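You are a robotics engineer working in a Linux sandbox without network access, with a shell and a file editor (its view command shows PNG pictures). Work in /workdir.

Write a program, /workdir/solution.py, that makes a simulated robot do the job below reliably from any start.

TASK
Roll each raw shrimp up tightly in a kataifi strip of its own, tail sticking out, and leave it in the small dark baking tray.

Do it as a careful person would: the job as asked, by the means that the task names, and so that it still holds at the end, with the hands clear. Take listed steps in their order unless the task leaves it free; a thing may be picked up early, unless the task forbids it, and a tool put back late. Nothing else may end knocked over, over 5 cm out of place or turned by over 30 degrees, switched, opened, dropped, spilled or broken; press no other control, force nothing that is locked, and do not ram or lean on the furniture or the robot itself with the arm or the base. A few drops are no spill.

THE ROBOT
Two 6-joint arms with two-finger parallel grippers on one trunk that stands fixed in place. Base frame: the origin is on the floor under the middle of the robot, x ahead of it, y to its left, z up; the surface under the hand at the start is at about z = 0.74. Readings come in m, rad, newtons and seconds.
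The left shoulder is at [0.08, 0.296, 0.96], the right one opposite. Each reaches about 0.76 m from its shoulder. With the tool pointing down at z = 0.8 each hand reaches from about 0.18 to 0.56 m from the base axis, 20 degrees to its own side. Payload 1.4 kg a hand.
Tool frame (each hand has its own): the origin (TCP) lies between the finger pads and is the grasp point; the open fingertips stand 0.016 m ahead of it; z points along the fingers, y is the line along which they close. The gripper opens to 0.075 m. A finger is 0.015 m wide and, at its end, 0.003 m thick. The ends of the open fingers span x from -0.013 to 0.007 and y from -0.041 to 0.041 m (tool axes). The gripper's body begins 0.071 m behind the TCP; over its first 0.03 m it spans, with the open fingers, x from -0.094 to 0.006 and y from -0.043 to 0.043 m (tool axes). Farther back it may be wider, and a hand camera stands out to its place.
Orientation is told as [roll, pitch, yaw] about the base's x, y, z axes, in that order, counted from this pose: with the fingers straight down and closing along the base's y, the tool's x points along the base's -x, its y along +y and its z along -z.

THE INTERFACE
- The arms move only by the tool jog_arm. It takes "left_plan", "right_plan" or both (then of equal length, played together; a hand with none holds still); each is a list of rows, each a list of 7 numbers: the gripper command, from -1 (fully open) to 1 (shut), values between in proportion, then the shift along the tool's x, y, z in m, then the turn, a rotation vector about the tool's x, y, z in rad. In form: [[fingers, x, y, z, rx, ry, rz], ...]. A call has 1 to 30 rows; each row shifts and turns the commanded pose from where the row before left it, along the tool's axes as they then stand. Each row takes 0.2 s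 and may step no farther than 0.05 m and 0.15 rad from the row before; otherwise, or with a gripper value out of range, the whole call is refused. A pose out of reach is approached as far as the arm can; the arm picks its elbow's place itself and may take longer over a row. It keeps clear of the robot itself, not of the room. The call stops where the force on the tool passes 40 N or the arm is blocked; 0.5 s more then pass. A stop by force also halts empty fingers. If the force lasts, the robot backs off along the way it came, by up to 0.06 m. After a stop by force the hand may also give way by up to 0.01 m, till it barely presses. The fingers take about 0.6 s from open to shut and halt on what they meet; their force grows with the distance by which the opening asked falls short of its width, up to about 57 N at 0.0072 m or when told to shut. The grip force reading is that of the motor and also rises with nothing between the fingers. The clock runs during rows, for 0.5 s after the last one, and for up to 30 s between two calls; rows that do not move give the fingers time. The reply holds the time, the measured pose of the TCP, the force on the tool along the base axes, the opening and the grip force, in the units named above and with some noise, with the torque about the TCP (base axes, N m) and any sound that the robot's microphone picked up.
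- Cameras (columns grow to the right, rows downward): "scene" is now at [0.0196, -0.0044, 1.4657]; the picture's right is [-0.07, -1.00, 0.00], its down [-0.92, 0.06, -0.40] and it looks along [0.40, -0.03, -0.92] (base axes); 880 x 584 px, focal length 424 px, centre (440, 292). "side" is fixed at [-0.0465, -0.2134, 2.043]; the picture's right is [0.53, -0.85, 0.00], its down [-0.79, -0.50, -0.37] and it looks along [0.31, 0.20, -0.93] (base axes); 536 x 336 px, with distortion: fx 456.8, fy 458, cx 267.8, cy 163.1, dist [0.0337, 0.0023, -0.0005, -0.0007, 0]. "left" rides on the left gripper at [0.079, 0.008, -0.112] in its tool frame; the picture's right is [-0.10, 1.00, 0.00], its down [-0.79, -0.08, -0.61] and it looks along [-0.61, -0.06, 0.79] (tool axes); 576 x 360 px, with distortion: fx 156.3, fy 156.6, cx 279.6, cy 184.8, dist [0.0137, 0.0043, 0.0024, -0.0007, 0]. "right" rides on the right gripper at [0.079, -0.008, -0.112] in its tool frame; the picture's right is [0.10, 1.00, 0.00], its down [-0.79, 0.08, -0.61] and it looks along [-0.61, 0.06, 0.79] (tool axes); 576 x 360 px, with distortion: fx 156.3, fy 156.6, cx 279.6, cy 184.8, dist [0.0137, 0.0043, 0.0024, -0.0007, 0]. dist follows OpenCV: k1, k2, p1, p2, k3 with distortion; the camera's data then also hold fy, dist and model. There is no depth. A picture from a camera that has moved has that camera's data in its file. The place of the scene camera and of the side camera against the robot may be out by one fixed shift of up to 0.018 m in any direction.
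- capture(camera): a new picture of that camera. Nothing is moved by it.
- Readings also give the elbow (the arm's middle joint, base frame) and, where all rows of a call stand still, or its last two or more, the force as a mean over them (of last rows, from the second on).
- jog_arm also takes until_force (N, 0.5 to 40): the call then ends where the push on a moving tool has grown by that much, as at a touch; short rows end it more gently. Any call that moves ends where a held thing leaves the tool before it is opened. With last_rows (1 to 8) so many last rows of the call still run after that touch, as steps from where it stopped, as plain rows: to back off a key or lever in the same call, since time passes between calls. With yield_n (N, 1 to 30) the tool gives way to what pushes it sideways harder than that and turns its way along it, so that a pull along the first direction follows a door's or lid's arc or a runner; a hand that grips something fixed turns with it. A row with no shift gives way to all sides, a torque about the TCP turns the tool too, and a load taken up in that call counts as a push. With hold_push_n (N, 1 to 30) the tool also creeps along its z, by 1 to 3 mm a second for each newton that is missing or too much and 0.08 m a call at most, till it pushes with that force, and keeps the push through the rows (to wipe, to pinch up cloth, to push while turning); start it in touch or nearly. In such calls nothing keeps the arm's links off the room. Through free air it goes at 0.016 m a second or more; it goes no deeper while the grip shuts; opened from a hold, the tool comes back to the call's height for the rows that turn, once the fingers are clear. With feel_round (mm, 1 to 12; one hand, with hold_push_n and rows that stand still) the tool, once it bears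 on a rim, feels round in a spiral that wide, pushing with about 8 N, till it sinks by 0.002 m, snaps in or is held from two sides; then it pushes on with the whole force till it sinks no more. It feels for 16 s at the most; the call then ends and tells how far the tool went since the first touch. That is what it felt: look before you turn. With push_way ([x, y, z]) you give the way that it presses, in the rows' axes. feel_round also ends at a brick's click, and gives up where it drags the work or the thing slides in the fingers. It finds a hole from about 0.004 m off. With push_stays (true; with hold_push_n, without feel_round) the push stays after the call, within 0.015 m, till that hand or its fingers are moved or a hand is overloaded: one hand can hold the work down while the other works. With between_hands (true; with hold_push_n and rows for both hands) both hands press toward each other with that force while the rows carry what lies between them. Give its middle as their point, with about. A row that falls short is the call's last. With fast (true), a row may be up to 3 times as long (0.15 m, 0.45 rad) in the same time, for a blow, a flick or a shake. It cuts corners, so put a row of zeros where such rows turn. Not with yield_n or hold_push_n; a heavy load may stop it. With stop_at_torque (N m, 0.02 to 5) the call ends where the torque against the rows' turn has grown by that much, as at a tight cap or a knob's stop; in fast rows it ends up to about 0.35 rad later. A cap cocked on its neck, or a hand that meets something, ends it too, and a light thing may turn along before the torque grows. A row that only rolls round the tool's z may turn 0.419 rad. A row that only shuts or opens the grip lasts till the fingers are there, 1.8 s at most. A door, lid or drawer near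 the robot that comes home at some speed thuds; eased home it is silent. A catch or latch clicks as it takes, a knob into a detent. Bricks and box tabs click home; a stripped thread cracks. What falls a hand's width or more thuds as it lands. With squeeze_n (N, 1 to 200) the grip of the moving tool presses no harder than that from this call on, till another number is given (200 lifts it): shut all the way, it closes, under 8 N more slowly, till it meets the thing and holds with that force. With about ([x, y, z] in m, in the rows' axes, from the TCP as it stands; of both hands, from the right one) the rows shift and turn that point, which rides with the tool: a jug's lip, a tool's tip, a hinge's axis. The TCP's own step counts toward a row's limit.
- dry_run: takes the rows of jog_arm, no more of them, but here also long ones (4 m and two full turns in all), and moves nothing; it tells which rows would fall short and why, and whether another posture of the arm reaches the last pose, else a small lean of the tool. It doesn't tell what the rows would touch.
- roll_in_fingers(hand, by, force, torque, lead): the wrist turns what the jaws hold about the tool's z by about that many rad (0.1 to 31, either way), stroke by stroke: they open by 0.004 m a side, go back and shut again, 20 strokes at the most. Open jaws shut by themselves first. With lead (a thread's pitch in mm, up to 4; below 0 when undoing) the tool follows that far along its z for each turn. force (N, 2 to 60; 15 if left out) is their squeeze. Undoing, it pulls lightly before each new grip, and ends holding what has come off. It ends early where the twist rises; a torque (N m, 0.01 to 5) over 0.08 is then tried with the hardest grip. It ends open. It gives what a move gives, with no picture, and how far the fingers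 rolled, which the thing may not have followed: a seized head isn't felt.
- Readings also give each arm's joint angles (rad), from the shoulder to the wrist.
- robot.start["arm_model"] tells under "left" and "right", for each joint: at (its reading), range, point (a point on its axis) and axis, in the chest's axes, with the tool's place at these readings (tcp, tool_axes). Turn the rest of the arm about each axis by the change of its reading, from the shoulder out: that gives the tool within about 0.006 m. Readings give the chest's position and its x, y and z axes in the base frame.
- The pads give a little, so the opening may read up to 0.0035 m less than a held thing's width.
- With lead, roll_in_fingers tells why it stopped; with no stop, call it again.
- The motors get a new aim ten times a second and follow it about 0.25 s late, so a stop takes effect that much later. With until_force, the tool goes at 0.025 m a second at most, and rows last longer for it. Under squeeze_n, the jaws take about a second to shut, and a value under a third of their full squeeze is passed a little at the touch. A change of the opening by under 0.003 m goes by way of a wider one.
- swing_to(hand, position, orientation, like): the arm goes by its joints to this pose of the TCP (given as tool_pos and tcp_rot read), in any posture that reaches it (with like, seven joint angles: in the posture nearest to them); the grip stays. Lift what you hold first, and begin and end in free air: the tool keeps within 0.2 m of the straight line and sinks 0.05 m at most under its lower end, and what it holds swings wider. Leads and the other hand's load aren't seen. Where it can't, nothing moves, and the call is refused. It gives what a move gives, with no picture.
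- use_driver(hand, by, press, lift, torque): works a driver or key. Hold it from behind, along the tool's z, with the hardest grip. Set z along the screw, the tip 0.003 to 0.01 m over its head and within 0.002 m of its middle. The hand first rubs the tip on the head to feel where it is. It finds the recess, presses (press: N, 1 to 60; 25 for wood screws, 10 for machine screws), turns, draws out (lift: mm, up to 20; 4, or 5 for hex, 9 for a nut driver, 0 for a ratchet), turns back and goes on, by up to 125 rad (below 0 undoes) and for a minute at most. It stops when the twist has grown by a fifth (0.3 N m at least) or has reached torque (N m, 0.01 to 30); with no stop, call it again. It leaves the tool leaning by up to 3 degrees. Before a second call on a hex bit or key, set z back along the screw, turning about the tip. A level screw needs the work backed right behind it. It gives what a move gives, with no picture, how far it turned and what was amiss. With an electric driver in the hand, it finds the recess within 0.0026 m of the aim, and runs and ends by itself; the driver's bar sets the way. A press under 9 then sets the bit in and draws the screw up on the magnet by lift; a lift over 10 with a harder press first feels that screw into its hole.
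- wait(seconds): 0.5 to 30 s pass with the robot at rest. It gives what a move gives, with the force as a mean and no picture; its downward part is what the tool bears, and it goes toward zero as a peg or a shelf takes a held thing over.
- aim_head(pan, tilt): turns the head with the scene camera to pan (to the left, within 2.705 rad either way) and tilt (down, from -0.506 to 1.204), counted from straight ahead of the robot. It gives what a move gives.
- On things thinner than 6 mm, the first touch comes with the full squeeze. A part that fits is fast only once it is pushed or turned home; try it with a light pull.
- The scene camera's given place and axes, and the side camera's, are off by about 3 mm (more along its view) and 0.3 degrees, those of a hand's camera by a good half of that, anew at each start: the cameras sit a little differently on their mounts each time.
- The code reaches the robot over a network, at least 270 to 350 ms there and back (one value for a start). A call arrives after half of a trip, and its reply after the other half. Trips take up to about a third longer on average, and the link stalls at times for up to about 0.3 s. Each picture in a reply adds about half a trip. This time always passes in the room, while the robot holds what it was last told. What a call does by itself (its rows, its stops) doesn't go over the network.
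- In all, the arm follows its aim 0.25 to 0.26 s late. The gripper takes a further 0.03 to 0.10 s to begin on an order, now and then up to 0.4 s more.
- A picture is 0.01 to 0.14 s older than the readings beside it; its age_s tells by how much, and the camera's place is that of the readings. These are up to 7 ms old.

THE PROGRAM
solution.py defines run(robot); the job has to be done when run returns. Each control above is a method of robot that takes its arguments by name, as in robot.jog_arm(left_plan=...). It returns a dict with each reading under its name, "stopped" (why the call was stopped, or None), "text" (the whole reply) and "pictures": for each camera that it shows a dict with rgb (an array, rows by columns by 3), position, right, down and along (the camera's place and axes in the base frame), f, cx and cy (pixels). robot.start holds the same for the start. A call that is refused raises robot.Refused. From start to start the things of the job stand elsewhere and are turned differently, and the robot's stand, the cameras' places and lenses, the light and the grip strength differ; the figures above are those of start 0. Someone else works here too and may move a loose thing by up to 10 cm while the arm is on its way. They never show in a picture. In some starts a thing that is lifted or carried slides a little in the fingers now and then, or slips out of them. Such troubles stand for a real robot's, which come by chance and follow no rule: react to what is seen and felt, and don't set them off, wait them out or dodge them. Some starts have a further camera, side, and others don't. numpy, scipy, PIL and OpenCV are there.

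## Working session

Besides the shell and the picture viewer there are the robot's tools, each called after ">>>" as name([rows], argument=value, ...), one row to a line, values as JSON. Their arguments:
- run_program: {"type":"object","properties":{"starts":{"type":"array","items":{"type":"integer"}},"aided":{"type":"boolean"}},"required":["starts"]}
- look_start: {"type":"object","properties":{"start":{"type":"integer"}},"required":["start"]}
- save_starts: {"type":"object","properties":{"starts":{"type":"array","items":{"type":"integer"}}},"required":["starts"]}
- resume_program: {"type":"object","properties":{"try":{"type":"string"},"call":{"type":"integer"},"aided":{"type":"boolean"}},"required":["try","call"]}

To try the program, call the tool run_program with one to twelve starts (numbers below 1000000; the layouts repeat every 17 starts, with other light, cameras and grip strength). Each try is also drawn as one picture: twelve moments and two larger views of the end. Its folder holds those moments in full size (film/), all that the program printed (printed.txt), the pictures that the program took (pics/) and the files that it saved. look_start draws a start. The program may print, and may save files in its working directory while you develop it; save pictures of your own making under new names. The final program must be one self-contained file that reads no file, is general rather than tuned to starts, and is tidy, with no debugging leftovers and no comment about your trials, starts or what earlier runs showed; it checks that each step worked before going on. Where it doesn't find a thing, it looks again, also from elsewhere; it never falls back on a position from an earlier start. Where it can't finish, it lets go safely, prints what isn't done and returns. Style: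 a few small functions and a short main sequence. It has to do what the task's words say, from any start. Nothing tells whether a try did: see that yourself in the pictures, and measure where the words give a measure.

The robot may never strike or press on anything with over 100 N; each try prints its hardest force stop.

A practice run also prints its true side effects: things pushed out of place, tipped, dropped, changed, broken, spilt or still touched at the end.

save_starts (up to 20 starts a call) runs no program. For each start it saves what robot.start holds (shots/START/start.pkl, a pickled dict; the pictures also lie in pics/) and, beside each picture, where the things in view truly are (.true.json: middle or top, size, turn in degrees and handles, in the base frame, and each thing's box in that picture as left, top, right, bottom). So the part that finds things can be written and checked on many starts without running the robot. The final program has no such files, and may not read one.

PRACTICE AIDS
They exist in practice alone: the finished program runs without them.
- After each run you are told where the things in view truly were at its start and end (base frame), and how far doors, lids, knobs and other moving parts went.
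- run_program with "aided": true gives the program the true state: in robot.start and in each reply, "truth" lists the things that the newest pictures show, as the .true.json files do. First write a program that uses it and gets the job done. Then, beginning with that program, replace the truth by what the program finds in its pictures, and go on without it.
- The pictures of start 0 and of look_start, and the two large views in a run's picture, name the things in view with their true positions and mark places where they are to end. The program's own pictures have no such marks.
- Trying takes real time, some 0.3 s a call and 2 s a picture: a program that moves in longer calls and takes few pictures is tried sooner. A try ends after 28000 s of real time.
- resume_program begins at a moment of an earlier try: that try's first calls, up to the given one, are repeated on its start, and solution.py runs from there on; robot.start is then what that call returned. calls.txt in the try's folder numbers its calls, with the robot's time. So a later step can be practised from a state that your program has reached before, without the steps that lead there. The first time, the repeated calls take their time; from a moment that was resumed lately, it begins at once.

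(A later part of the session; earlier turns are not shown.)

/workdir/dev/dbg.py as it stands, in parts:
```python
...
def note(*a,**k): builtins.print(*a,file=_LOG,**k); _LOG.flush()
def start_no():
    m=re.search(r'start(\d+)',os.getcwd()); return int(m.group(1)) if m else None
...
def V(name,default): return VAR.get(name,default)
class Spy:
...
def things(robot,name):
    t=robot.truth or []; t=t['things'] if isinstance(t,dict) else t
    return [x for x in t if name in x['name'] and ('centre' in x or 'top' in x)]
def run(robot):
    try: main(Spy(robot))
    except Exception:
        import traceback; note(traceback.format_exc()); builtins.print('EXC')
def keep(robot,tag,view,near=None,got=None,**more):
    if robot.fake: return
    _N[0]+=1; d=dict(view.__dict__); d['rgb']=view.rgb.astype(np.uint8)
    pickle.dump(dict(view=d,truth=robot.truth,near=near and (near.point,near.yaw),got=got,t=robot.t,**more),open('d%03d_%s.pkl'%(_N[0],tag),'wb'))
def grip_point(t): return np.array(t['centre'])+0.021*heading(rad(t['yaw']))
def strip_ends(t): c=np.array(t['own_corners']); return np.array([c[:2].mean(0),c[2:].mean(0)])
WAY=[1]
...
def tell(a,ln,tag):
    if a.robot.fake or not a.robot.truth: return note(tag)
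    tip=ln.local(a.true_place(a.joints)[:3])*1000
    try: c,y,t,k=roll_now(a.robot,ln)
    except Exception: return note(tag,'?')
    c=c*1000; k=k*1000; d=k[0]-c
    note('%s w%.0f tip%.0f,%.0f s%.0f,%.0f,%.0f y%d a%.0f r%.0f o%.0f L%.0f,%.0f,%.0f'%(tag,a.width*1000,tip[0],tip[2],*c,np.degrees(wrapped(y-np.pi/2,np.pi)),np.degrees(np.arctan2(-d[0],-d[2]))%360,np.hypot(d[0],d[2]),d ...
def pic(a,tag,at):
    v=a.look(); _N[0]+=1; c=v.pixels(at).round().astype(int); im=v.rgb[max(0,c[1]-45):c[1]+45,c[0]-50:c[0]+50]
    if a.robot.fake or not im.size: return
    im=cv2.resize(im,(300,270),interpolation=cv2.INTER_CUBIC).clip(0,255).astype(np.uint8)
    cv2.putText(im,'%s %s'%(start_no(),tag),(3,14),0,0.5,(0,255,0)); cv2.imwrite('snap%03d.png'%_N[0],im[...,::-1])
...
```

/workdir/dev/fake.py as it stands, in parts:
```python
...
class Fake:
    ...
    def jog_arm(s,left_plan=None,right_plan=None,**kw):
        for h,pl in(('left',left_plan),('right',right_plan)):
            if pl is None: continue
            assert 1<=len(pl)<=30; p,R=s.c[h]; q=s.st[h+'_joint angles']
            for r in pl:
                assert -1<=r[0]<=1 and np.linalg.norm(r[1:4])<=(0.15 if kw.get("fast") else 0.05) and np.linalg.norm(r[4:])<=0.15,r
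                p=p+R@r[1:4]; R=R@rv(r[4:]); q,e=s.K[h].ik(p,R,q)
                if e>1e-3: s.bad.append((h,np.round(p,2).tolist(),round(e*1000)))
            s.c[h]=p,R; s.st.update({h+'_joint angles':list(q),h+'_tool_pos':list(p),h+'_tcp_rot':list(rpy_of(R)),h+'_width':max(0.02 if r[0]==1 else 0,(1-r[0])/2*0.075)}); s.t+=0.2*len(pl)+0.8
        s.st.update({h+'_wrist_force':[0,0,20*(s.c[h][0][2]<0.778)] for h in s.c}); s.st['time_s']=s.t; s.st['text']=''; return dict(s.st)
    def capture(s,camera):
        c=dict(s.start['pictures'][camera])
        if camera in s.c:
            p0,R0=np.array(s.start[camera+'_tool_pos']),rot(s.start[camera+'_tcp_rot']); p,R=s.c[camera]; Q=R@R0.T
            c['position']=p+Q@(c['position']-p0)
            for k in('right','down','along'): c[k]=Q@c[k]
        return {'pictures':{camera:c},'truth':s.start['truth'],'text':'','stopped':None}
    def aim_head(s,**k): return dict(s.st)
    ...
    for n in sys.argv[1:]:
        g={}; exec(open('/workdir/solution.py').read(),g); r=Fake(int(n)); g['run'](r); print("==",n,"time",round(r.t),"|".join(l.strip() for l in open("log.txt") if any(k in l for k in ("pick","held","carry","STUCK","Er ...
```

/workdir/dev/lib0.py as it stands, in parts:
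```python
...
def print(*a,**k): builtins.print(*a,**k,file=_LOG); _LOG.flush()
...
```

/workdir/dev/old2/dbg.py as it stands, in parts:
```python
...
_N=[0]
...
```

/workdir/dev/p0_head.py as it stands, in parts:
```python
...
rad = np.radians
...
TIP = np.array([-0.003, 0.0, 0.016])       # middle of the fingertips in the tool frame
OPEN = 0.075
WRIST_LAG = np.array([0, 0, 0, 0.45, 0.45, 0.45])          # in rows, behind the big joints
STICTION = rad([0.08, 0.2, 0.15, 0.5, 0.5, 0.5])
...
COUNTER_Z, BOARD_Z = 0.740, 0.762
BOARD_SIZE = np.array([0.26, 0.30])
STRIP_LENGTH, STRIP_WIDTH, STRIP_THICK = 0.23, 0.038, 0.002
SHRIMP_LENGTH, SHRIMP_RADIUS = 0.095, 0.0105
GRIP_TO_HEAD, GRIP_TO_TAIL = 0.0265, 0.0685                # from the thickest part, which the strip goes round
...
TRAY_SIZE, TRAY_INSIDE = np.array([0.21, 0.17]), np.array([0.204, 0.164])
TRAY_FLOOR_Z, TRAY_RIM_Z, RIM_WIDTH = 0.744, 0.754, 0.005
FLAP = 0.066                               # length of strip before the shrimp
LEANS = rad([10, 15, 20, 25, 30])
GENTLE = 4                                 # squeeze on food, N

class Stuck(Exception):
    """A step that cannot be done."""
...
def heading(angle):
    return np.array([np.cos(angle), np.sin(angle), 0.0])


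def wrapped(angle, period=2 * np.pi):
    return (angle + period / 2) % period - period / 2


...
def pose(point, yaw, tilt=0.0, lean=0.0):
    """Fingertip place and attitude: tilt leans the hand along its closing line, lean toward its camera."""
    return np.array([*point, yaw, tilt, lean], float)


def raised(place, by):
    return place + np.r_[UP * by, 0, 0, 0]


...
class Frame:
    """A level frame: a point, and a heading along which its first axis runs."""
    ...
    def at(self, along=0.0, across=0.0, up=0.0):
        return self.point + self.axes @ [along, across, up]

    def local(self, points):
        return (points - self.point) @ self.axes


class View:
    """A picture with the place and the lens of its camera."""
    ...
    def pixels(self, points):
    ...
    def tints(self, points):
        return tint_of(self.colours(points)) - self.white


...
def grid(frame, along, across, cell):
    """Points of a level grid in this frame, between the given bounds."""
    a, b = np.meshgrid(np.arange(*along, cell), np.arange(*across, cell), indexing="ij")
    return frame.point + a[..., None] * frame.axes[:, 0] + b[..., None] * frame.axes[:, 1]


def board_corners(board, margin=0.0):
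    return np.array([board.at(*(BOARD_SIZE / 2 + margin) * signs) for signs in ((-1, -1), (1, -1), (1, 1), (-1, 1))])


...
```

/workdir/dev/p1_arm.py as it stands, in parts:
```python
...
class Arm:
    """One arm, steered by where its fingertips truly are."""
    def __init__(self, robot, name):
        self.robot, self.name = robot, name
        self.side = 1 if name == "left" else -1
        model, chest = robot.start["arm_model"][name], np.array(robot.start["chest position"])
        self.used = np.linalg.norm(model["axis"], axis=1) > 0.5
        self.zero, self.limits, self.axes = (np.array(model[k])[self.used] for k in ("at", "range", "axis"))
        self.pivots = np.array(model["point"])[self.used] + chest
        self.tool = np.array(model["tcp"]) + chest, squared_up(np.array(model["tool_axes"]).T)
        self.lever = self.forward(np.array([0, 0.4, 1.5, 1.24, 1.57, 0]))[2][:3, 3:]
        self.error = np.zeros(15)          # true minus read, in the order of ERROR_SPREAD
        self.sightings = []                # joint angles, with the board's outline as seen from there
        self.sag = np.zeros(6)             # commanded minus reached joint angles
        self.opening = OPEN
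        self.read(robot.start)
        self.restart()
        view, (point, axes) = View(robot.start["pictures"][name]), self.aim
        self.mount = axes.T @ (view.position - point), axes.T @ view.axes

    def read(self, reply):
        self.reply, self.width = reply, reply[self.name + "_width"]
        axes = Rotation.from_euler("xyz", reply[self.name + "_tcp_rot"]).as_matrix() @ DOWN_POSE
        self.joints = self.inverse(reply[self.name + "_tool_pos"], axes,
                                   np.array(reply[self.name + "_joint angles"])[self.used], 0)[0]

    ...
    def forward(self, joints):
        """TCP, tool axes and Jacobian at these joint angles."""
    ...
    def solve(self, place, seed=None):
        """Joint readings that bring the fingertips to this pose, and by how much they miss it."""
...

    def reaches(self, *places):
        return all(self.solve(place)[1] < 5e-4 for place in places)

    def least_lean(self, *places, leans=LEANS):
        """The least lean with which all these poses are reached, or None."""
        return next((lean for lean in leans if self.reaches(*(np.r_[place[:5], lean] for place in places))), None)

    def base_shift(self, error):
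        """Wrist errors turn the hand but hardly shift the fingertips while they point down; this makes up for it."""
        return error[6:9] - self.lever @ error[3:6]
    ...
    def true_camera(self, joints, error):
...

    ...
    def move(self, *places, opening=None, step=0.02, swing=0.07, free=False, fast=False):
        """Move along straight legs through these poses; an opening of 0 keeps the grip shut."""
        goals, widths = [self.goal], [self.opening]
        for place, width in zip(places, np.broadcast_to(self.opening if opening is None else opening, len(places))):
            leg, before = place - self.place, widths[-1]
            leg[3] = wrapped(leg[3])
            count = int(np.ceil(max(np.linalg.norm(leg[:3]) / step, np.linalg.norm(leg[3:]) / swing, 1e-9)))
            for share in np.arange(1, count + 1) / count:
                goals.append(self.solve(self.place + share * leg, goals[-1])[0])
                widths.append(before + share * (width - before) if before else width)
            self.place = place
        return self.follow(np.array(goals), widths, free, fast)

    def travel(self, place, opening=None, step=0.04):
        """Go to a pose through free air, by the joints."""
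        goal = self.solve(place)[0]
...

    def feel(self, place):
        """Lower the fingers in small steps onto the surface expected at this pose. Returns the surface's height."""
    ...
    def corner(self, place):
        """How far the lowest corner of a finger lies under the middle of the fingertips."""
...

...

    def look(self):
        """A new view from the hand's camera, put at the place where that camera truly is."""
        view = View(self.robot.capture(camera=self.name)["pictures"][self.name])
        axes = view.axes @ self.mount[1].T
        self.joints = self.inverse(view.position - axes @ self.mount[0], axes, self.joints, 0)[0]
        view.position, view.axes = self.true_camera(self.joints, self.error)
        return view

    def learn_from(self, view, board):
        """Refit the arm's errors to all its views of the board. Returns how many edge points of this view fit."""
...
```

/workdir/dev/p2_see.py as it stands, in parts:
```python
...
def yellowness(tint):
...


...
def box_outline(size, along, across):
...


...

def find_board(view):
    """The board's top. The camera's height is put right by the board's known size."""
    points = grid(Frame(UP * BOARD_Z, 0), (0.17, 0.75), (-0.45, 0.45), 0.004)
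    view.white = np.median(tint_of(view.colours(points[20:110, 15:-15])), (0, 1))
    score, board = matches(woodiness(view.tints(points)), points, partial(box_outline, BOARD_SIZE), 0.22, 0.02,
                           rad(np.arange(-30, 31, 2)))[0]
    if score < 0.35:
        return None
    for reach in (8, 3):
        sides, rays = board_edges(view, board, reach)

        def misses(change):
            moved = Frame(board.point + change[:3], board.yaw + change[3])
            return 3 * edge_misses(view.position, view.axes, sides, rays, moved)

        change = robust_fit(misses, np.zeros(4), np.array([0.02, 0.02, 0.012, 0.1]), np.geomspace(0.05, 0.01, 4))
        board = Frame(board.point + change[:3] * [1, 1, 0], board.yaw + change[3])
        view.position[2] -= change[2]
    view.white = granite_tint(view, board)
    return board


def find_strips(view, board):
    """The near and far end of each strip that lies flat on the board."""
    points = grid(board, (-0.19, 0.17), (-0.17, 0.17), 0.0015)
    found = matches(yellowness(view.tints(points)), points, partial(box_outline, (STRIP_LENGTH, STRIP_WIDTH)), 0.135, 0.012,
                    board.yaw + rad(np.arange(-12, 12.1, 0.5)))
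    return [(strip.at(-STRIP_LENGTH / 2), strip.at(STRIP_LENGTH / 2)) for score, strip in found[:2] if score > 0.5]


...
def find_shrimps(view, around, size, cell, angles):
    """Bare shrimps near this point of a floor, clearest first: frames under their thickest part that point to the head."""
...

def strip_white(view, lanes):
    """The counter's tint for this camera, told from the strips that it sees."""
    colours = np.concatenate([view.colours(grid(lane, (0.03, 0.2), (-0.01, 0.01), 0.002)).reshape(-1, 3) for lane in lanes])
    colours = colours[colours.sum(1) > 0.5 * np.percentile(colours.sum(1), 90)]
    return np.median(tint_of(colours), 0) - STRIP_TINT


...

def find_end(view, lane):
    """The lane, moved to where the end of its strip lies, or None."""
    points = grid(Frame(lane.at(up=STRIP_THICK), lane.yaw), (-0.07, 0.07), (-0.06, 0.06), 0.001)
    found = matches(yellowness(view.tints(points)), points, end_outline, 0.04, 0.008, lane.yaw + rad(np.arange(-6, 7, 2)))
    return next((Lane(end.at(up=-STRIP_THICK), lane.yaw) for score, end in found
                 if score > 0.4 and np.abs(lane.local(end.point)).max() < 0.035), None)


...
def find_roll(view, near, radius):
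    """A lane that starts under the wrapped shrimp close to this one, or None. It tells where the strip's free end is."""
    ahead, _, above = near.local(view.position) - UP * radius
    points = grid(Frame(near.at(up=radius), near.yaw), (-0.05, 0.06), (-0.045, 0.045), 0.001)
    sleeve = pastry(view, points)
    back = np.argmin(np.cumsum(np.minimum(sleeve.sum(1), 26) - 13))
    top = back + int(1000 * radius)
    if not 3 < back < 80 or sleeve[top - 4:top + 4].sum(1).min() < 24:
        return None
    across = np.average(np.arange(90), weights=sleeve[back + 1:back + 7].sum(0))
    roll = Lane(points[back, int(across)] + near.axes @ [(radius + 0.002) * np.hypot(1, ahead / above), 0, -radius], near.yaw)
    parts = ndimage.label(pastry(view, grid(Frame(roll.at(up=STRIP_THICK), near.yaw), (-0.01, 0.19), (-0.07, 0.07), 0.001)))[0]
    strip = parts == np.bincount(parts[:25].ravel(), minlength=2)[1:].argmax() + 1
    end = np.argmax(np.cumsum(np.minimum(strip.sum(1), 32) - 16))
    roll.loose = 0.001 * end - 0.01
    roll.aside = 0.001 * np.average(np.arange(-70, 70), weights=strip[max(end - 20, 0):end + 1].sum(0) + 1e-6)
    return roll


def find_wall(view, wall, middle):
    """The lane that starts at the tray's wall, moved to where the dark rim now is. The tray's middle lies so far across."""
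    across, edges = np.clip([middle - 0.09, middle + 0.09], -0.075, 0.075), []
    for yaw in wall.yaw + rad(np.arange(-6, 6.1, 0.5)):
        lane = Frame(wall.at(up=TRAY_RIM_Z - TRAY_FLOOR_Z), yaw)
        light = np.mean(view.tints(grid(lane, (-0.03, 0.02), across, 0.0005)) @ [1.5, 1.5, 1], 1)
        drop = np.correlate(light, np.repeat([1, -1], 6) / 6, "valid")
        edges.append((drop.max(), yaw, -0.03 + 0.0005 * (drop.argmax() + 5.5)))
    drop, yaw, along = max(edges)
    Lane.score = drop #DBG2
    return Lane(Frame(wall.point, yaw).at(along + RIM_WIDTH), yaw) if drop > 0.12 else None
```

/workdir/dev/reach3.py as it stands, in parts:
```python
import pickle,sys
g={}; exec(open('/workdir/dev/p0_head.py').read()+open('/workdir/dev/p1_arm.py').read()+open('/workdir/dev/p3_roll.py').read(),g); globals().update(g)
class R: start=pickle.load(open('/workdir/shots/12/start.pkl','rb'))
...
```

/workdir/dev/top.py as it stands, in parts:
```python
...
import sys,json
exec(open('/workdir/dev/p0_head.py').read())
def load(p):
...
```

```bash
cd /workdir; cp dev/p3_roll.py dev/old2/p3_roll_a.py; cp dev/p1_arm.py dev/old2/p1_arm_a.py; python3 - <<'E'
s=open('/workdir/dev/p1_arm.py').read()
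s=s.replace('''    def reaches(self, *places):
        return all(self.solve(place)[1] < 5e-4 for place in places)
''','''    def reaches(self, *places):
        """Whether the arm gets to all these poses and keeps its hand off the robot's own plate."""
        for place in places:
            joints, miss = self.solve(place)
            point, axes, _ = self.forward(joints)
            if miss > 5e-4 or np.any(np.all((point + HAND_CORNERS @ axes.T)[:, ::2] < PLATE_EDGE, axis=1)):
                return False
        return True
''')
s=s.replace('''        for place, width in zip(places, np.broadcast_to(self.opening if opening is None else opening, len(places))):
''','''        openings, steps = (np.broadcast_to(v, len(places)) for v in (self.opening if opening is None else opening, step))
        for place, width, step in zip(places, openings, steps):
''')
s=s.replace('''        self.opening = OPEN
        self.read''','''        self.opening = OPEN
        self.white = np.zeros(3)
        self.read''')
s=s.replace('''        view.position, view.axes = self.true_camera(self.joints, self.error)
        return view
''','''        view.position, view.axes = self.true_camera(self.joints, self.error)
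        view.white = self.white
        return view
''')
open('/workdir/dev/p1_arm.py','w').write(s)
h=open('/workdir/dev/p0_head.py').read()
h=h.replace("OPEN = 0.075\n","""HAND_CORNERS = np.array([[0.082, 0, -0.112], [0.02, 0, -0.08], [0, 0.04, -0.08], [0, -0.04, -0.08]])   # camera and body
PLATE_EDGE = np.array([0.19, 0.872])       # they keep ahead of this x or above this z
OPEN = 0.075
""")
h=h.replace("FLAP = 0.066                               # length of strip before the shrimp\n","""SCOOPED_FLAP, PINCHED_FLAP = 0.064, 0.073  # length of strip before the shrimp, by the way its end is taken
FOLD_RADIUS = 0.0135                       # of a shrimp in its first layer
HEAD_TURNS = ((0.0, 1.05), (0.2, 1.0), (-0.2, 1.1), (0.0, 0.9))
""")
open('/workdir/dev/p0_head.py','w').write(h)
s=open('/workdir/dev/p2_see.py').read()
a=s.index("    back = np.argmin(np.cumsum"); b=s.index("    across = np.average(np.arange(90)")
s=s[:a]+'''    back = np.argmax(ndimage.minimum_filter1d(sleeve.sum(1), 9, origin=-4) > 13)
    if not 3 < back < 80 or sleeve[back + 4:back + 24].sum(1).min() < 18:
        return None
'''+s[b:]
s=s.replace('''        light = np.mean(view.tints(grid(lane, (-0.03, 0.02), across, 0.0005)) @ [1.5, 1.5, 1], 1)
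''','''        tint = view.tints(grid(lane, (-0.03, 0.02), across, 0.0005))
        light = np.average(tint @ [1.5, 1.5, 1], 1, 1.01 - yellowness(tint))
''')
s=s.replace('''    return [(strip.at(-STRIP_LENGTH / 2), strip.at(STRIP_LENGTH / 2)) for score, strip in found[:2] if score > 0.5]''','''    return [strip for score, strip in found[:2] if score > 0.5]''').replace('"""The near and far end of each strip that lies flat on the board."""','"""The middle of each strip that lies flat on the board, heading away from the robot."""')
s=s.replace('''def strip_white(view, lanes):''','''def strip_white(view, strips):''').replace("grid(lane, (0.03, 0.2), (-0.01, 0.01), 0.002)).reshape(-1, 3) for lane in lanes]","grid(strip, (-0.09, 0.09), (-0.01, 0.01), 0.002)).reshape(-1, 3) for strip in strips]")
s=s.replace('''def find_end(view, lane):''','''def find_bare_shrimps(view, board):
    """Shrimps on the board or on the counter to its left, clearest first."""
    middle = np.array([0.46, board.point[1] + 0.17, COUNTER_Z + 0.003])
    found = [shrimp for score, shrimp in find_shrimps(view, middle, (0.29, 0.33), 0.002, rad(np.arange(0, 360, 5))) if score > 0.35]
    for shrimp in found:
        if box_outline(BOARD_SIZE, *board.local(shrimp.point)[:2]) < 0.005:
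            shrimp.point += (view.position - shrimp.point) * (BOARD_Z - middle[2]) / (view.position[2] - middle[2])
    return found


def find_end(view, lane):''')
open('/workdir/dev/p2_see.py','w').write(s)
E
cat > dev/p3_roll.py <<'E'


# ---------------------------------------------------------------- getting ready

class Lane(Frame):
    """A line on the board or in the tray along which a roll runs."""

    def hand(self, arm, along=0.0, up=0.0, tilt=0.0, depth=0.0, across=0.0, lean=LEANS[0]):
        """Pose of a hand that closes along the lane, tilted forward, with its fingertips depth past the point."""
        sense = 1 if np.sin(self.yaw + arm.side * np.pi / 4) > 0 else -1
        point = self.at(along - depth * np.sin(tilt), across, up - depth * np.cos(tilt))
        return pose(point, wrapped(self.yaw - sense * np.pi / 2), sense * tilt, lean)

    def back_finger(self, arm, along, up, tilt, opening, lean=LEANS[0]):
        """The same, told by the tip of the finger that trails."""
        return self.hand(arm, along + opening / 2 * np.cos(tilt), up - opening / 2 * np.sin(tilt), tilt, lean=lean)


class Bench:
    """Both arms, the head camera, and the board as it was last seen."""

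    def __init__(self, robot):
        self.robot, self.board = robot, None
        self.left, self.right = Arm(robot, "left"), Arm(robot, "right")

    def park(self, *arms):
        """Lift these hands and put them aside, out of the head camera's view of the work."""
        for arm in arms:
            beside = arm.side * self.board.point[1] + 0.34 if self.board else 0
            aside = pose([0.31, arm.side * max(0.30, beside), 0.98], 0)
            if arm.place[2] < BOARD_Z + 0.05:
                arm.move(raised(arm.place, 0.04), free=True)
            if not np.allclose(arm.place, aside, atol=0.02):
                arm.travel(aside)

    def other(self, arm):
        return self.right if arm is self.left else self.left

    def survey(self, find, trouble):
        """What find makes of a picture of the whole counter; the head turns for further looks if need be."""
        self.park(self.right, self.left)
        for pan, tilt in HEAD_TURNS:
            self.robot.aim_head(pan=pan, tilt=tilt)
            view = View(self.robot.capture(camera="scene")["pictures"]["scene"])
            board = find_board(view)
            self.board = board or self.board
            if found := board and find(view, board):
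                return found
        raise Stuck(trouble)


def need(found, trouble):
    if found is None:
        raise Stuck(trouble)
    return found


def calibrate(arm, board, strips):
    """Learn the arm's errors from close views of the board's outline and a touch on it. False if too little fits."""
    arm.error[:], arm.sightings, fitting = 0, [], 0
    for up, tilt, least in ((0.11, 0, 0), (0.05, 20, 15), (0.05, -35, 0), (0.04, 0, 0)):
        for lean in rad(np.arange(least, 40, 5)):
            point = board.at(0, arm.side * (0.135 - 0.076 * np.cos(lean) - 0.128 * np.sin(lean)))
            point[0] = max(board.point[0] - 0.115, np.clip(board.point[0], 0.30, 0.36)) - 0.1 * np.sin(rad(min(tilt, 0)))
            place = Lane(point, board.yaw).hand(arm, 0, up, rad(tilt), lean=lean)
            if arm.reaches(place):
                arm.travel(place, 0.02)
                fitting += arm.learn_from(arm.look(), board)
                break
    arm.white = strip_white(arm.sightings[0][1], strips)
    spot = Lane(board.at(np.clip(0.37 - board.point[0], -0.09, 0.04)), board.yaw).hand(arm)
    spot[5] = need(arm.least_lean(spot), "the board is out of reach")
    arm.move(raised(spot, 0.04), free=True)
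    too_high = arm.feel(spot) - BOARD_Z
    arm.error[8] -= too_high
    arm.place[2] -= too_high
    note('cal', arm.name, fitting, np.degrees(arm.error[:6]).round(1), (arm.error[6:9] * 1000).round(1), 'high %.1f' % (1000 * too_high), arm.white.round(2)) #DBG
    return fitting > 200 and abs(too_high) < 0.012


def get_ready(bench):
    """Find the strips and calibrate both arms on the board. Returns a lane on each strip, the right one first."""
    def both_strips(view, board):
        return strips if len(strips := find_strips(view, board)) == 2 else None

    strips = bench.survey(both_strips, "the two strips are not to be seen")
    for _ in range(3):
        board, good = bench.board, True
        for arm in (bench.left, bench.right):
            good &= calibrate(arm, board, strips)
            bench.park(arm)
        strips = bench.survey(both_strips, "the two strips are not to be seen")
        if good and np.abs(board_corners(board) - board_corners(bench.board)).max() < 0.006:
            break
    else:
        raise Stuck("the hands' cameras do not agree with the board")
    lanes = [Lane(strip.at(-STRIP_LENGTH / 2), strip.yaw) for strip in strips]
    if not all(plan_fold(bench, lane, 0.005) for lane in lanes):
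        lanes = [Lane(strip.at(STRIP_LENGTH / 2), strip.yaw + np.pi) for strip in strips]
    return sorted(lanes, key=lambda lane: lane.point[1])


# ---------------------------------------------------------------- laying a shrimp on its strip

def grasp_pose(arm, shrimp, leans):
    """The most upright pose across this shrimp that the arm reaches, or None."""
    choices = [(flip, tilt, lean) for flip in (0, np.pi) for tilt in rad(np.arange(-40, 41, 10)) for lean in leans]
    for flip, tilt, lean in sorted(choices, key=lambda choice: 1.5 * abs(choice[1]) + abs(choice[2] - LEANS[0])):
        place = pose(shrimp.point, wrapped(shrimp.yaw + flip), tilt, lean)
        if arm.reaches(place, raised(place, 0.07)):
            return place


def pick_shrimp(arm, shrimp, leans, swing, opening):
    """Look closely at the shrimp and lift it. Returns the hand's lean and the shrimp's heading against it, or None."""
    for _ in range(4):
        if (place := grasp_pose(arm, shrimp, leans)) is None:
            return None
        arm.travel(raised(place, 0.06), OPEN)
        expected, shrimp = shrimp, find_shrimp(arm.look(), shrimp, swing)
        if shrimp is None:
            return None
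        if np.linalg.norm(expected.local(shrimp.point)[:2]) < 0.015 and np.cos(shrimp.yaw - expected.yaw) > 0.9:
            break
    if (place := grasp_pose(arm, shrimp, leans)) is None:
        return None
    arm.move(raised(place, 0.035), opening=opening, free=True)
    place[2] = arm.feel(place)
    note('pick', arm.name, np.degrees(place[3:]).round(), 'floor %.1f' % (1000 * (place[2] - shrimp.point[2])), end=' ') #DBG
    if place[2] < shrimp.point[2] + 0.013:
        arm.move(raised(place, max(GRIP_HEIGHT, arm.corner(place) + 0.002)))
        arm.grip(0, GENTLE)
    arm.move(raised(place, 0.07), step=0.015)
    note('w%.1f' % (1000 * arm.width)) #DBG
    return (place[5], shrimp.yaw - place[3]) if arm.holds() else None


def put_shrimp(arm, place):
    """Set the held shrimp down on the surface under this pose. False if it was lost on the way."""
    place = raised(place, GRIP_HEIGHT + 0.001)
    arm.travel(raised(place, 0.045))
    if not arm.holds():
        return False
    arm.move(raised(place, 0.012), free=True)
    arm.move(place, step=0.004)
    arm.grip(0.03)
    arm.move(raised(place, 0.025), raised(place, 0.05), opening=[0.033, OPEN], step=0.01)
    return True


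def spare_spot(arm, layer, board, lean):
    """A pose on bare wood in which one arm can leave a shrimp for the other, or for another grip."""
    for across in (0.0, 0.115):
        for along in np.arange(-0.06, 0.07, 0.02):
            place = pose(board.at(along, across), board.yaw, 0, lean)
            if place[0] > 0.33 and arm.reaches(place) and layer.least_lean(place):
                return place
    raise Stuck("no spot on the board is within reach")


def overhang_of(board, lane):
    return -board.local(lane.point)[0] - BOARD_SIZE[0] / 2


def flap_of(board, lane):
    return (SCOOPED_FLAP if overhang_of(board, lane) > 0.008 else PINCHED_FLAP) + V('flap', 0)


def well_laid(board, lane, shrimp):
    along, across, _ = lane.local(shrimp.point)
    return abs(along - flap_of(board, lane)) < 0.0055 and abs(across) < 0.006 and abs(np.cos(shrimp.yaw - lane.yaw)) < 0.2


def lay_shrimp(bench, lane, shrimp=None):
    """Lay a shrimp across the strip, a flap's length from its end. Returns the lane and the shrimp as they then lie."""
    def across_strip(arm, lean):
        place = lane.hand(arm, flap_of(bench.board, lane), STRIP_THICK, lean=lean)
        return place if arm.reaches(place, raised(place, 0.06)) else None

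    layer, least = need(next(((arm, lean) for lean in LEANS for arm in (bench.left, bench.right)
                              if across_strip(arm, lean) is not None), None), "the strip is out of reach")
    missed = []
    for attempt in range(12):
        swing = 45 if shrimp else 180
        if shrimp is None:
            shrimps = bench.survey(find_bare_shrimps, "no shrimp is to be seen")
            shrimp = min(shrimps, key=lambda one: sum(np.linalg.norm(one.point - spot) < 0.03 for spot in missed))
        arm, leans = (layer, LEANS[LEANS >= least]) if shrimp.point[2] > BOARD_Z - 0.005 else (bench.left, ANY_LEANS)
        bench.park(bench.other(arm))
        missed.append(shrimp.point)
        grip, shrimp = pick_shrimp(arm, shrimp, leans, swing, (0.038, 0.032)[attempt % 2]), None
        if grip is None:
            continue
        (lean, twist), place = grip, across_strip(arm, grip[0])
        if on_strip := place is not None:
            place[3] += rad(V('skew', 5)) * np.sign(np.sin(place[3] + twist - lane.yaw))
        else:
            place = spare_spot(arm, layer, bench.board, lean)
        if not put_shrimp(arm, place):
            continue
        view = arm.look()
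        shrimp = find_shrimp(view, Frame(place[:3], place[3] + twist), 45)
        if on_strip:
            lane = find_end(view, lane) or lane
            tell(arm, lane, 'laid %s' % (shrimp and (lane.local(shrimp.point)[:2] * 1000).round())) #DBG
            if shrimp and well_laid(bench.board, lane, shrimp):
                return lane, shrimp
    raise Stuck("the shrimp will not lie across its strip")


# ---------------------------------------------------------------- folding the flap over it

def scoop_end(arm, lane, overhang, tilt, lean):
    """Pinch the end that overhangs the board from below. Returns how far along the strip it is held."""
    edge, opening = overhang - 0.005, 0.02 / np.sin(-tilt)
    finger = partial(lane.back_finger, arm, tilt=tilt, lean=lean)
    arm.move(finger(-0.007, 0.01, opening=opening), opening=opening, free=True)
    arm.move(*[finger(along, up, opening=opening) for along, up in ((-0.007, -0.008), (edge, -0.008), (edge, 0.005))], step=0.004)
    widths = np.linspace(opening, 0, 8)
    arm.move(*[finger(edge, 0.005 + 0.1 * (opening - width), opening=width) for width in widths], opening=widths)
    return edge


def pinch_end(arm, lane, tilt, lean):
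    """Pinch up the end that lies flat on the board. Returns how far along the strip it is held."""
    opening = 0.022
    finger = partial(lane.back_finger, arm, tilt=tilt, lean=lean)
    arm.move(finger(-0.008, 0.02, opening=opening), opening=opening, free=True)
    floor = arm.feel(finger(-0.008, 0.0, opening=opening)) - lane.point[2]
    note('pinch floor %.1f' % (1000 * floor)) #DBG
    widths = np.linspace(opening, 0.002, 8)
    arm.move(*[finger(0.014 - width, floor + 0.0075 * np.sin(lean), opening=width) for width in widths], opening=widths)
    return 0.011


def flap_path(arm, lane, held, first_tilt, along, lean, slant=0.0):
    """Poses that carry the pinched end up and over the shrimp, which lies this far along the strip, and at this slant."""
    radius, path = SHRIMP_RADIUS + STRIP_THICK / 2, []
    for angle in rad(np.arange(25, 216, 10)):
        free = along - held - radius * angle - 0.002
        ahead = along - radius * np.sin(angle) - free * np.cos(angle)
        path.append(lane.hand(arm, ahead, radius * (1 - np.cos(angle)) + free * np.sin(angle) + 0.003,
                              np.interp(angle, rad([45, 190]), [first_tilt, rad(-10)]), 0, slant * (ahead - held), lean))
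    return path


def plan_fold(bench, lane, margin=0.0):
    """The arm, tilt and lean with which the strip's end can be taken and folded over, or None."""
    arms = (bench.right, bench.left) if bench.board.local(lane.point)[1] < 0 else (bench.left, bench.right)
    for tilt in rad([-40, -35, -30] if overhang_of(bench.board, lane) > 0.008 else [-5]):
        for lean in np.r_[rad(5), LEANS]:
            for arm in arms:
                if arm.reaches(lane.hand(arm, 0.005 - margin, 0, tilt, lean=lean), lane.hand(arm, 0.01, 0.05, tilt, lean=lean),
                               *flap_path(arm, lane, 0.01, tilt, PINCHED_FLAP, lean)[::6]):
                    return arm, tilt, lean


def fold_flap(bench, lane, shrimp):
    """Fold the strip's end over the shrimp. Returns a lane that starts under the shrimp, or None if that has moved."""
    arm, tilt, lean = need(plan_fold(bench, lane) or plan_fold(bench, lane, -0.01), "the strip's end is out of reach")
    bench.park(bench.other(arm))
    along, slant = lane.local(shrimp.point)[0], wrapped(shrimp.yaw - lane.yaw - np.pi / 2, np.pi)
    for _ in range(3):
        arm.travel(lane.hand(arm, 0.01, 0.05, tilt, lean=lean), OPEN)
        view = arm.look()
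        lane = need(find_end(view, lane), "the strip's end is not to be seen")
        seen = find_shrimp(view, shrimp, 30)
        if seen is None or np.linalg.norm(shrimp.local(seen.point)[:2]) > 0.02:
            return None
        overhang = overhang_of(bench.board, lane)
        held = scoop_end(arm, lane, overhang, tilt, lean) if tilt < rad(-10) else pinch_end(arm, lane, tilt, lean)
        tell(arm, lane, 'held %s %d %d over%.0f' % (arm.name, np.degrees(tilt), np.degrees(lean), 1000 * overhang)) #DBG
        arm.move(*flap_path(arm, lane, held, tilt, along, lean, slant), step=0.008)
        arm.grip(0.012)
        roll = Lane(lane.at(along), lane.yaw + slant)
        arm.move(arm.place + np.r_[lane.axes @ [0.008, 0, 0.025], 0, 0, 0], roll.hand(arm, 0, 0.06, lean=lean),
                 opening=[0.012, OPEN], step=[0.008, 0.02], free=True)
        tell(arm, lane, 'folded') #DBG
        if roll := find_roll(arm.look(), roll, FOLD_RADIUS):
            return roll
    raise Stuck("the strip's end cannot be folded over the shrimp")


# ---------------------------------------------------------------- carrying and winding

def pinch_roll(hand, arm, radius, tilt, depth):
    """Close the fingers gently on the roll that lies where the hand's lane starts. Returns its radius, or None."""
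    opening, ahead = 2 * radius + 0.018, 0.003 * np.array([np.cos(tilt), -np.sin(tilt)]) + [0, radius]
    if arm.move(hand(*ahead, tilt, -0.026), hand(*ahead, tilt, -0.02), hand(*ahead, tilt, depth), hand(0, radius, tilt, depth),
                opening=[opening] * 3 + [opening - 0.008], step=[0.02, 0.004, 0.007, 0.002], swing=0.14):
        arm.grip(0, GENTLE)
        if arm.width > 0.02:
            return arm.width / 2 + 0.001
    arm.grip(opening)
    arm.move(hand(*ahead, tilt, -0.03))


def let_go(arm, *places, opening):
    """Open a little, draw the fingers off the roll, then open wide on the way to the last pose."""
    narrow = arm.width + 0.006
    arm.grip(narrow)
    arm.move(*places, opening=[narrow, opening], step=[0.008, 0.02], swing=0.14, free=True)


def carry_legs(arm, roll, goal, along, tilts, lean):
    """Poses that lift a roll till its loose end hangs, that begin to lay this end out, and that bring the roll down."""
    start, end = partial(roll.hand, arm, lean=lean), partial(goal.hand, arm, lean=lean)
    loose = STRIP_LENGTH - SCOOPED_FLAP
    return ([start(-0.035, 0, tilts[0]), start(0, 0.06, tilts[0]), start(0.02, 0.05, tilts[0]), start(0.03, loose + 0.02, tilts[0])],
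            [end(along + loose + 0.03, loose + 0.035, tilts[1])],
            [end(along + 0.055, 0.04, tilts[2]), end(along + 0.014, 0.021, tilts[2]), end(along, 0.013, tilts[2])])


def plan_carry(arm, roll, goal, along, last_tilts):
    """The tilts for the three legs and the lean with which the arm can carry this roll, or None."""
    for lean in LEANS:
        tilts = [next((tilt for tilt in rad(choices) if arm.reaches(*carry_legs(arm, roll, goal, along, [tilt] * 3, lean)[leg])), None)
                 for leg, choices in enumerate(([-15, -5], [0, -20, 20, -35], last_tilts))]
        if None not in tilts:
            return tilts, lean


def carry_roll(arm, roll, goal, along, last_tilts):
    """Take the folded shrimp by its sleeve and set it down so far along the goal lane."""
    tilts, lean = need(plan_carry(arm, roll, goal, along, last_tilts), "the roll cannot be carried within reach")
    behind = carry_legs(arm, roll, goal, along, tilts, lean)[0][0]
    arm.travel(raised(behind, 0.06), 0.004)
    roll.point[2] = arm.feel(behind)
    note('carry', arm.name, np.degrees([*tilts, lean]).round(), 'floor %.1f' % (1000 * (roll.point[2] - BOARD_Z))) #DBG
    arm.move(raised(behind, 0.045))
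    for _ in range(4):
        arm.move(roll.hand(arm, 0, 0.055, tilts[0], lean=lean), opening=OPEN, free=True)
        roll = need(find_roll(arm.look(), roll, FOLD_RADIUS), "the folded shrimp is not to be seen")
        lifting, hanging, laying = carry_legs(arm, roll, goal, along, tilts, lean)
        radius = pinch_roll(partial(roll.hand, arm, lean=lean), arm, FOLD_RADIUS, tilts[0], CARRY_DEPTH)
        tell(arm, roll, 'pinched') #DBG
        if radius and arm.move(*lifting[2:]) and arm.holds():
            break
    else:
        raise Stuck("the folded shrimp cannot be lifted")
    arm.travel(*hanging)
    arm.travel(laying[0], step=0.014)
    arm.move(laying[1], free=True, step=0.01)
    tell(arm, goal, 'over') #DBG
    if not arm.holds():
        raise Stuck("the folded shrimp slipped out of the fingers")
    hand = partial(goal.hand, arm, tilt=tilts[2], lean=lean)
    arm.move(*[hand(along + ahead, radius + up, depth=CARRY_DEPTH) for ahead, up in ((0.004, 0.003), (0, 0.002), (0, 0))], step=0.006)
    let_go(arm, hand(along, radius, depth=-0.022), hand(along, radius, depth=-0.035), opening=0.06)
    tell(arm, goal, 'left') #DBG


def hand_over(bench, roll):
    """Turn the roll with the left hand so that it lies across the board within reach of the right one."""
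    left, right, board = bench.left, bench.right, bench.board
    yaw, tilts = wrapped(roll.yaw + np.pi / 2), [-10, 5, 20]
    for back in (0.02, 0.05, 0.08, -0.01, -0.04):
        goal = Lane(board.at(max(-0.06, 0.33 - board.point[0])) - back * heading(yaw), yaw)
        if plan_carry(left, roll, goal, 0.0, tilts) and right.least_lean(goal.hand(right, -0.035, 0, rad(-5)), leans=LEANS[:3]):
            bench.park(right)
            carry_roll(left, roll, goal, 0.0, tilts)
            return goal
    raise Stuck("no place on the board is within reach of both hands")


def prepare_wall(bench, roll, head_side, end):
    """Choose a side wall of the tray, near one of its ends, and look and feel for it from close by.

    The wall suits the way the hand will hold this roll. Returns the lane from it, and how far across the tray's middle is."""
    arm, tray = bench.right, bench.survey(find_tray, "the tray is not to be seen")
    yaw = tray.yaw + np.pi / 2 * np.sign(np.sin(roll.yaw - roll.hand(arm)[3]))
    tail_out = head_side * end * np.sin(tray.yaw - yaw) < 0
    room = TRAY_INSIDE[0] / 2 - 0.012 - (GRIP_TO_TAIL if tail_out else GRIP_TO_HEAD + 0.012)
    wall = Lane(tray.at(end * room) - heading(yaw) * TRAY_INSIDE[1] / 2, yaw)
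    spot, middle = wall.hand(arm, 0.04), wall.local(tray.point)[1]
    spot[5] = need(arm.least_lean(spot, raised(spot, 0.06)), "the tray is out of reach")
    arm.travel(raised(spot, 0.04), 0.004)
    wall.point[2] = arm.feel(spot)
    note('tray floor %.1f' % (1000 * (wall.point[2] - TRAY_FLOOR_Z))) #DBG
    arm.move(raised(spot, 0.03), wall.hand(arm, FOLD_RADIUS, FOLD_RADIUS, LOOK_TILT, -0.035, lean=spot[5]), opening=0.06, free=True)
    wall = need(find_wall(arm.look(), wall, middle), "the tray's wall is not to be seen")
    arm.move(raised(arm.place, 0.03))
    return wall, middle


def wind(arm, wall, middle):
    """Roll forward and draw back to the wall, which keeps the roll from unwinding, until no strip is left."""
    radius, first, last, across = FOLD_RADIUS, rad(V('t0', -10)), rad(42), 0.0
    lean = need(arm.least_lean(wall.hand(arm, 0.015, 0.013, first), wall.hand(arm, 0.03, 0.013, last)), "the tray is out of reach")
    arm.move(wall.hand(arm, radius, radius, LOOK_TILT, -0.035, lean=lean), opening=0.06, free=True)
    for _ in range(V('cycles', 30)):
        view = arm.look()
        seen = find_wall(view, wall, middle) or wall
        moved = wall.local(seen.point)[0] #DBG
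        wall = Lane(seen.point, wall.yaw + 0.3 * (seen.yaw - wall.yaw))
        roll = need(find_roll(view, Lane(wall.at(radius, across), wall.yaw), radius), "the roll is not to be seen in the tray")
        tell_cycle(arm, wall, roll, moved, radius) #DBG
        if roll.loose < V('done', 0.015):
            return
        hand = partial(roll.hand, arm, lean=lean)
        held = pinch_roll(hand, arm, radius, first, -0.001)
        if held is None:
            note('MISSED %.0f' % (1000 * arm.width)) #DBG
            arm.move(wall.hand(arm, radius, radius, LOOK_TILT, -0.035, across, lean), opening=0.06, free=True)
            continue
        radius, across = held, wall.local(roll.point)[1]
        across += np.clip(V('steer', 0) * roll.aside * (roll.loose > 0.04) - 0.15 * across, -0.004, 0.004)
        tilts = np.linspace(first, np.clip(first + 0.7 * (roll.loose - 0.007) / radius, rad(15), last), 8)
        rolling = [hand(radius * (tilt - first), radius - V('press', 0), tilt, -0.001) for tilt in tilts[1:]]
        back = partial(wall.hand, arm, radius + V('gap', 0.001), across=across, lean=lean)
        lift = V('lift', 0.001)
        arm.move(*rolling, raised(rolling[-1], lift + V('press', 0)), back(radius + lift, tilts[-1], -0.001), back(radius, tilts[-1], -0.001),
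                 step=0.005, swing=0.2)
        let_go(arm, back(radius, tilts[-1], -0.022), back(radius, LOOK_TILT, -0.035), opening=0.06)
    raise Stuck("the strip does not wind up")


def roll_up(bench, lane, second):
    """Lay a shrimp on this strip, fold the strip over it, carry both to the tray and wind the rest of the strip on."""
    for _ in range(4):
        lane, shrimp = lay_shrimp(bench, lane)
        if roll := fold_flap(bench, lane, shrimp):
            break
    else:
        raise Stuck("the shrimp does not stay on its strip")
    if second:
        roll = hand_over(bench, roll)
    wall, middle = prepare_wall(bench, roll, np.sign(np.sin(shrimp.yaw - lane.yaw)), 1 if second else -1)
    carry_roll(bench.right, roll, wall, FOLD_RADIUS + V('gap', 0.001), [20])
    wind(bench.right, wall, middle)
    end_view(bench.right, wall) #DBG


def main(robot):
    bench = Bench(robot)
    try:
        for second, lane in enumerate(get_ready(bench)):
            if second not in V('rolls', (0, 1)): continue #DBG
            roll_up(bench, lane, second)
    except Stuck as reason:
        print("Not done:", reason)
        note("STUCK", reason) #DBG
    for arm in (bench.right, bench.left):
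        arm.grip(0.05)
        bench.park(arm)
    bench.survey(find_tray, '') #DBG
E
python3 - <<'E'
h=open('/workdir/dev/p0_head.py').read()
h=h.replace("LEANS = rad([10, 15, 20, 25, 30])\n","""GRIP_HEIGHT = 0.006                        # of the fingertips over what a gripped shrimp lies on
CARRY_DEPTH = 0.004                        # of the fingertips past the middle of a carried roll
LEANS, ANY_LEANS, LOOK_TILT = rad([10, 15, 20, 25, 30]), rad(np.arange(-20, 36, 5)), rad(25)
""")
open('/workdir/dev/p0_head.py','w').write(h)
s=open('/workdir/dev/p1_arm.py').read()
s=s.replace('''    def look(self):''','''    def holds(self):
        return self.opening == 0 and self.width > 0.015

    def look(self):''')
open('/workdir/dev/p1_arm.py','w').write(s)
d=open('/workdir/dev/dbg.py').read()
a=d.index('def pic(a'); 
d=d[:a]+'''def tell_cycle(a,wall,roll,moved,radius):
    s=wall.local(roll.point)*1000; head='c w%+.0f s%.0f,%.0f l%.0f,%.0f r%.1f'%(1000*moved,s[0],s[1],1000*roll.loose,1000*roll.aside,1000*radius)
    if a.robot.fake or not a.robot.truth: return note(head)
    try:
        t=min(things(a.robot,'raw'),key=lambda t:np.linalg.norm(grip_point(t)-roll.point)); h=heading(rad(t['yaw'])); c=grip_point(t)
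        k=min((strip_ends(s)[::WAY[0]] for s in things(a.robot,'strip')),key=lambda k:np.linalg.norm(k[0]-c)); d=(k[0]-c)@wall.axes; e=(k[1]-c)@wall.axes
        tr=things(a.robot,'tray')[0]; tray=Frame(tr.get('centre',tr.get('top')),wrapped(rad(tr['yaw']+90),np.pi))
        note(head,'T g%.0f z%.0f a%.0f L%.0f,%.0f i%.0f o%.0f y%.0f'%(85-1000*abs(tray.local(c)[1]),1000*(c[2]-0.744),np.degrees(np.arctan2(-d[0],-d[2]))%360,1000*e[0],1000*(k[1,2]-0.744),1000*(k[0]-c)@h,1000*(k[1]-c)@h,np.degrees(np.arcsin(h@wall.axes[:,0]))))
    except Exception as x: note(head,'?')
def pic(a,tag,at):
    v=a.look(); _N[0]+=1; c=v.pixels(at).round().astype(int); im=v.rgb[max(0,c[1]-45):c[1]+45,c[0]-50:c[0]+50]
    if a.robot.fake or not im.size: return
    im=cv2.resize(im,(300,270),interpolation=cv2.INTER_CUBIC).clip(0,255).astype(np.uint8)
    cv2.putText(im,'%s %s'%(start_no(),tag),(3,14),0,0.5,(0,255,0)); cv2.imwrite('snap%03d.png'%_N[0],im[...,::-1])
def end_view(a,wall):
    a.move(raised(a.place,0.01)); lean=a.least_lean(wall.hand(a,0.015,0.05),leans=rad([35,30,25,20,10]))
    if lean:
        a.move(wall.hand(a,0.015,0.05,lean=lean),opening=0.07,free=True); pic(a,'end',wall.at(0.015,0,0.015))
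    note('t%.0f'%a.robot.t)
_feel=Arm.feel
Arm.feel=lambda a,p: (a.move(p),p[2])[1] if a.robot.fake else _feel(a,p)
SPY=[None]
def _dump(tag,f):
    def g(view,*a,**k):
        r=f(view,*a,**k); near=a[0] if a else None
        keep(SPY[0],tag,view,near,None,way=WAY[0],args=[x for x in a[1:]],arm='',found=(r.point,r.yaw) if isinstance(r,Frame) else None)
        if r is None: note('NONE',tag,_N[0])
        return r
    return g
find_shrimp=_dump('shrimp',find_shrimp); find_end=_dump('end',find_end); find_roll=_dump('roll',find_roll); find_wall=_dump('wall',find_wall); find_board=_dump('scene',find_board)
_ready=get_ready
def get_ready(b):
    l=_ready(b); WAY[0]=1 if np.cos(l[0].yaw)>0 else -1; note('way',WAY[0],'t%.0f'%b.robot.t); return l
'''
d=d.replace("    try: main(Spy(robot))","    try: SPY[0]=Spy(robot); main(SPY[0])")
open('/workdir/dev/dbg.py','w').write(d)
open('/workdir/dev/stub.py','w').write('''def find_board(view):
    bd=things(SPY[0],'board')[0]; return Frame([*bd['centre'][:2],BOARD_Z],wrapped(rad(bd['yaw']+90),np.pi))
def find_strips(view,board):
    return [Frame([*k.mean(0)[:2],BOARD_Z],np.arctan2(*(k[1]-k[0])[1::-1])) for k in {tuple(strip_ends(s).mean(0).round(2)):strip_ends(s) for s in things(SPY[0],'strip')}.values()]
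def find_tray(view,board):
    t=things(SPY[0],'tray')[0]; return Frame([*t.get('centre',t.get('top'))[:2],TRAY_FLOOR_Z],wrapped(rad(t['yaw']+90),np.pi))
_used=[]
def find_bare_shrimps(view,board):
    c=sorted(things(SPY[0],'raw'),key=lambda t:t['centre'][0])[len(_used)%2:]; _used.append(1)
    return [Frame([*grip_point(t)[:2],COUNTER_Z+0.003],rad(t['yaw'])) for t in c]
def find_shrimp(view,near,swing): return near
def find_end(view,lane): return lane
def find_roll(view,near,radius):
    r=Lane(near.point,near.yaw); _N[0]+=1; r.loose=0.05*(_N[0]%3); r.aside=0; return r
def find_wall(view,wall,middle): return wall
def strip_white(view,strips): return np.zeros(3)
Arm.learn_from=lambda a,v,b: (a.sightings.append((a.joints,v)),100)[1]
''')
f=open('/workdir/dev/fake.py').read()
f=f.replace("max(0.02 if r[0]==1","max(0.025 if r[0]==1").replace('("pick",','("way","pick",')
open('/workdir/dev/fake.py','w').write(f)
E
sh dev/b.sh stub.py $(seq 0 16)
```

```text
Not done: the tray is out of reach
== 0 time 103 way -1 t48|p L [-34  0 10] w250|held R -5 5 over-215|STUCK the tray is out of reach  
== 1 time 331 way 1 t50|p L [-88  0 10] w250|p R [ 1 0 10] w250|held R -40 5 over17|c R [-15  0 20 10]|p L [46 0 10] w250|held L -40 5 over16|c L [-15  0  5 10]|c R [-15 -20 20 10]  
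== 2 time 326 way 1 t48|p L [17 0 10] w250|p R [-3 0 10] w250|held R -40 5 over16|c R [-15  0 20 10]|p L [44 10 30] w250|held L -40 5 over16|c L [-15  0 20 10]|c R [-15  0 20 10]  
== 3 time 305 way -1 t51|p L [-41  0 -5] w250|held R -5 5 over-214|c R [-5 0 20 10]|p L [96 0 10] w250|held L -5 5 over-214|c L [ -5 -20 -10 10]|c R [-5 0 20 15]  
== 4 time 306 way -1 t49|p L [-66  0 10] w250|held R -5 5 over-215|c R [-5 0 20 10]|p L [90 0 10] w250|held L -5 5 over-215|c L [ -5 -20 -10 10]|c R [-5 0 20 10]  
== 5 time 324 way -1 t51|p L [-42  0 10] w250|p R [-10  0 10] w250|held R -5 5 over-215|c R [-5 0 20 10]|p L [73 0 10] w250|held L -5 20 over-214|c L [ -5 -35 -10 15]|c R [-5 0 20 10]  
== 6 time 343 way 1 t47|p L [86 0 10] w250|p R [ 2 0 10] w250|held L -40 25 over16|c R [-15  0 20 10]|p L [-100  0  10] w250|held R -40 29 over16|c L [-15  0  5 10]|c R [-15  0 20 10]  
== 7 time 325 way 1 t49|p L [-45  0 10] w250|p R [-5 0 10] w250|held R -40 5 over15|c R [-15  0 20 10]|p L [22 0 10] w250|held L -40 5 over16|c L [-15  0  5 10]|c R [-15  0 20 10]  
== 8 time 322 way -1 t48|p L [37 0 10] w250|p R [ 2 0 10] w250|held R -5 5 over-214|c R [-5 0 20 10]|p L [-122  0  10] w250|held L -5 14 over-214|c L [ -5 -35 -10 15]|c R [-15  0 20 10]  
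== 9 time 328 way -1 t49|p L [89 0 10] w250|p R [ 0 0 10] w250|held R -5 5 over-214|c R [-5 0 20 10]|p L [84 0 10] w250|held L -5 14 over-213|c L [ -5 -35 -10 15]|c R [-15  0 20 10]  
== 10 time 307 way -1 t51|p L [-62  0 10] w250|held R -5 5 over-214|c R [-5 0 20 10]|p L [-107  0  10] w250|held L -5 5 over-214|c L [ -5 -35 -10 10]|c R [-15  0 20 10]  
== 11 time 340 way 1 t50|p L [-66  0 10] w250|p R [10 0 10] w250|held R -40 5 over15|c R [-15  0 20 10]|p L [19 0 10] w250|held R -40 5 over15|c L [-15  0  5 10]|c R [-15  0 20 10]  
== 12 time 301 way 1 t47|p L [-96  0 10] w250|held R -40 5 over15|c R [-15  0 20 10]|p L [56 0 10] w250|held L -40 5 over16|c L [-15  0 -10 10]|c R [-15  0 20 15]  
== 13 time 292 way -1 t47|p L [-42  0 10] w250|held L -5 5 over-214|c R [-5 0 20 20]|p L [-85  0 10] w250|held L -5 5 over-215|c L [ -5 -20 -10 10]|c R [-5 0 20 20]  
== 14 time 309 way -1 t51|p L [-36  0 10] w250|held R -5 5 over-214|c R [-5 0 20 10]|p L [113  0 10] w250|held L -5 5 over-214|c L [ -5 -35 -10 10]|c R [-15  0 20 10]  
== 15 time 309 way 1 t48|p L [48 0 10] w250|held R -40 5 over17|c R [-15  0 20 10]|p L [66 10 15] w250|held L -40 5 over16|c L [-15  0 -10 10]|c R [-15 -35 20 10]  
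Not done: the tray is out of reach
== 16 time 107 way -1 t48|p L [101  0 10] w250|held R -5 5 over-214|STUCK the tray is out of reach  
```

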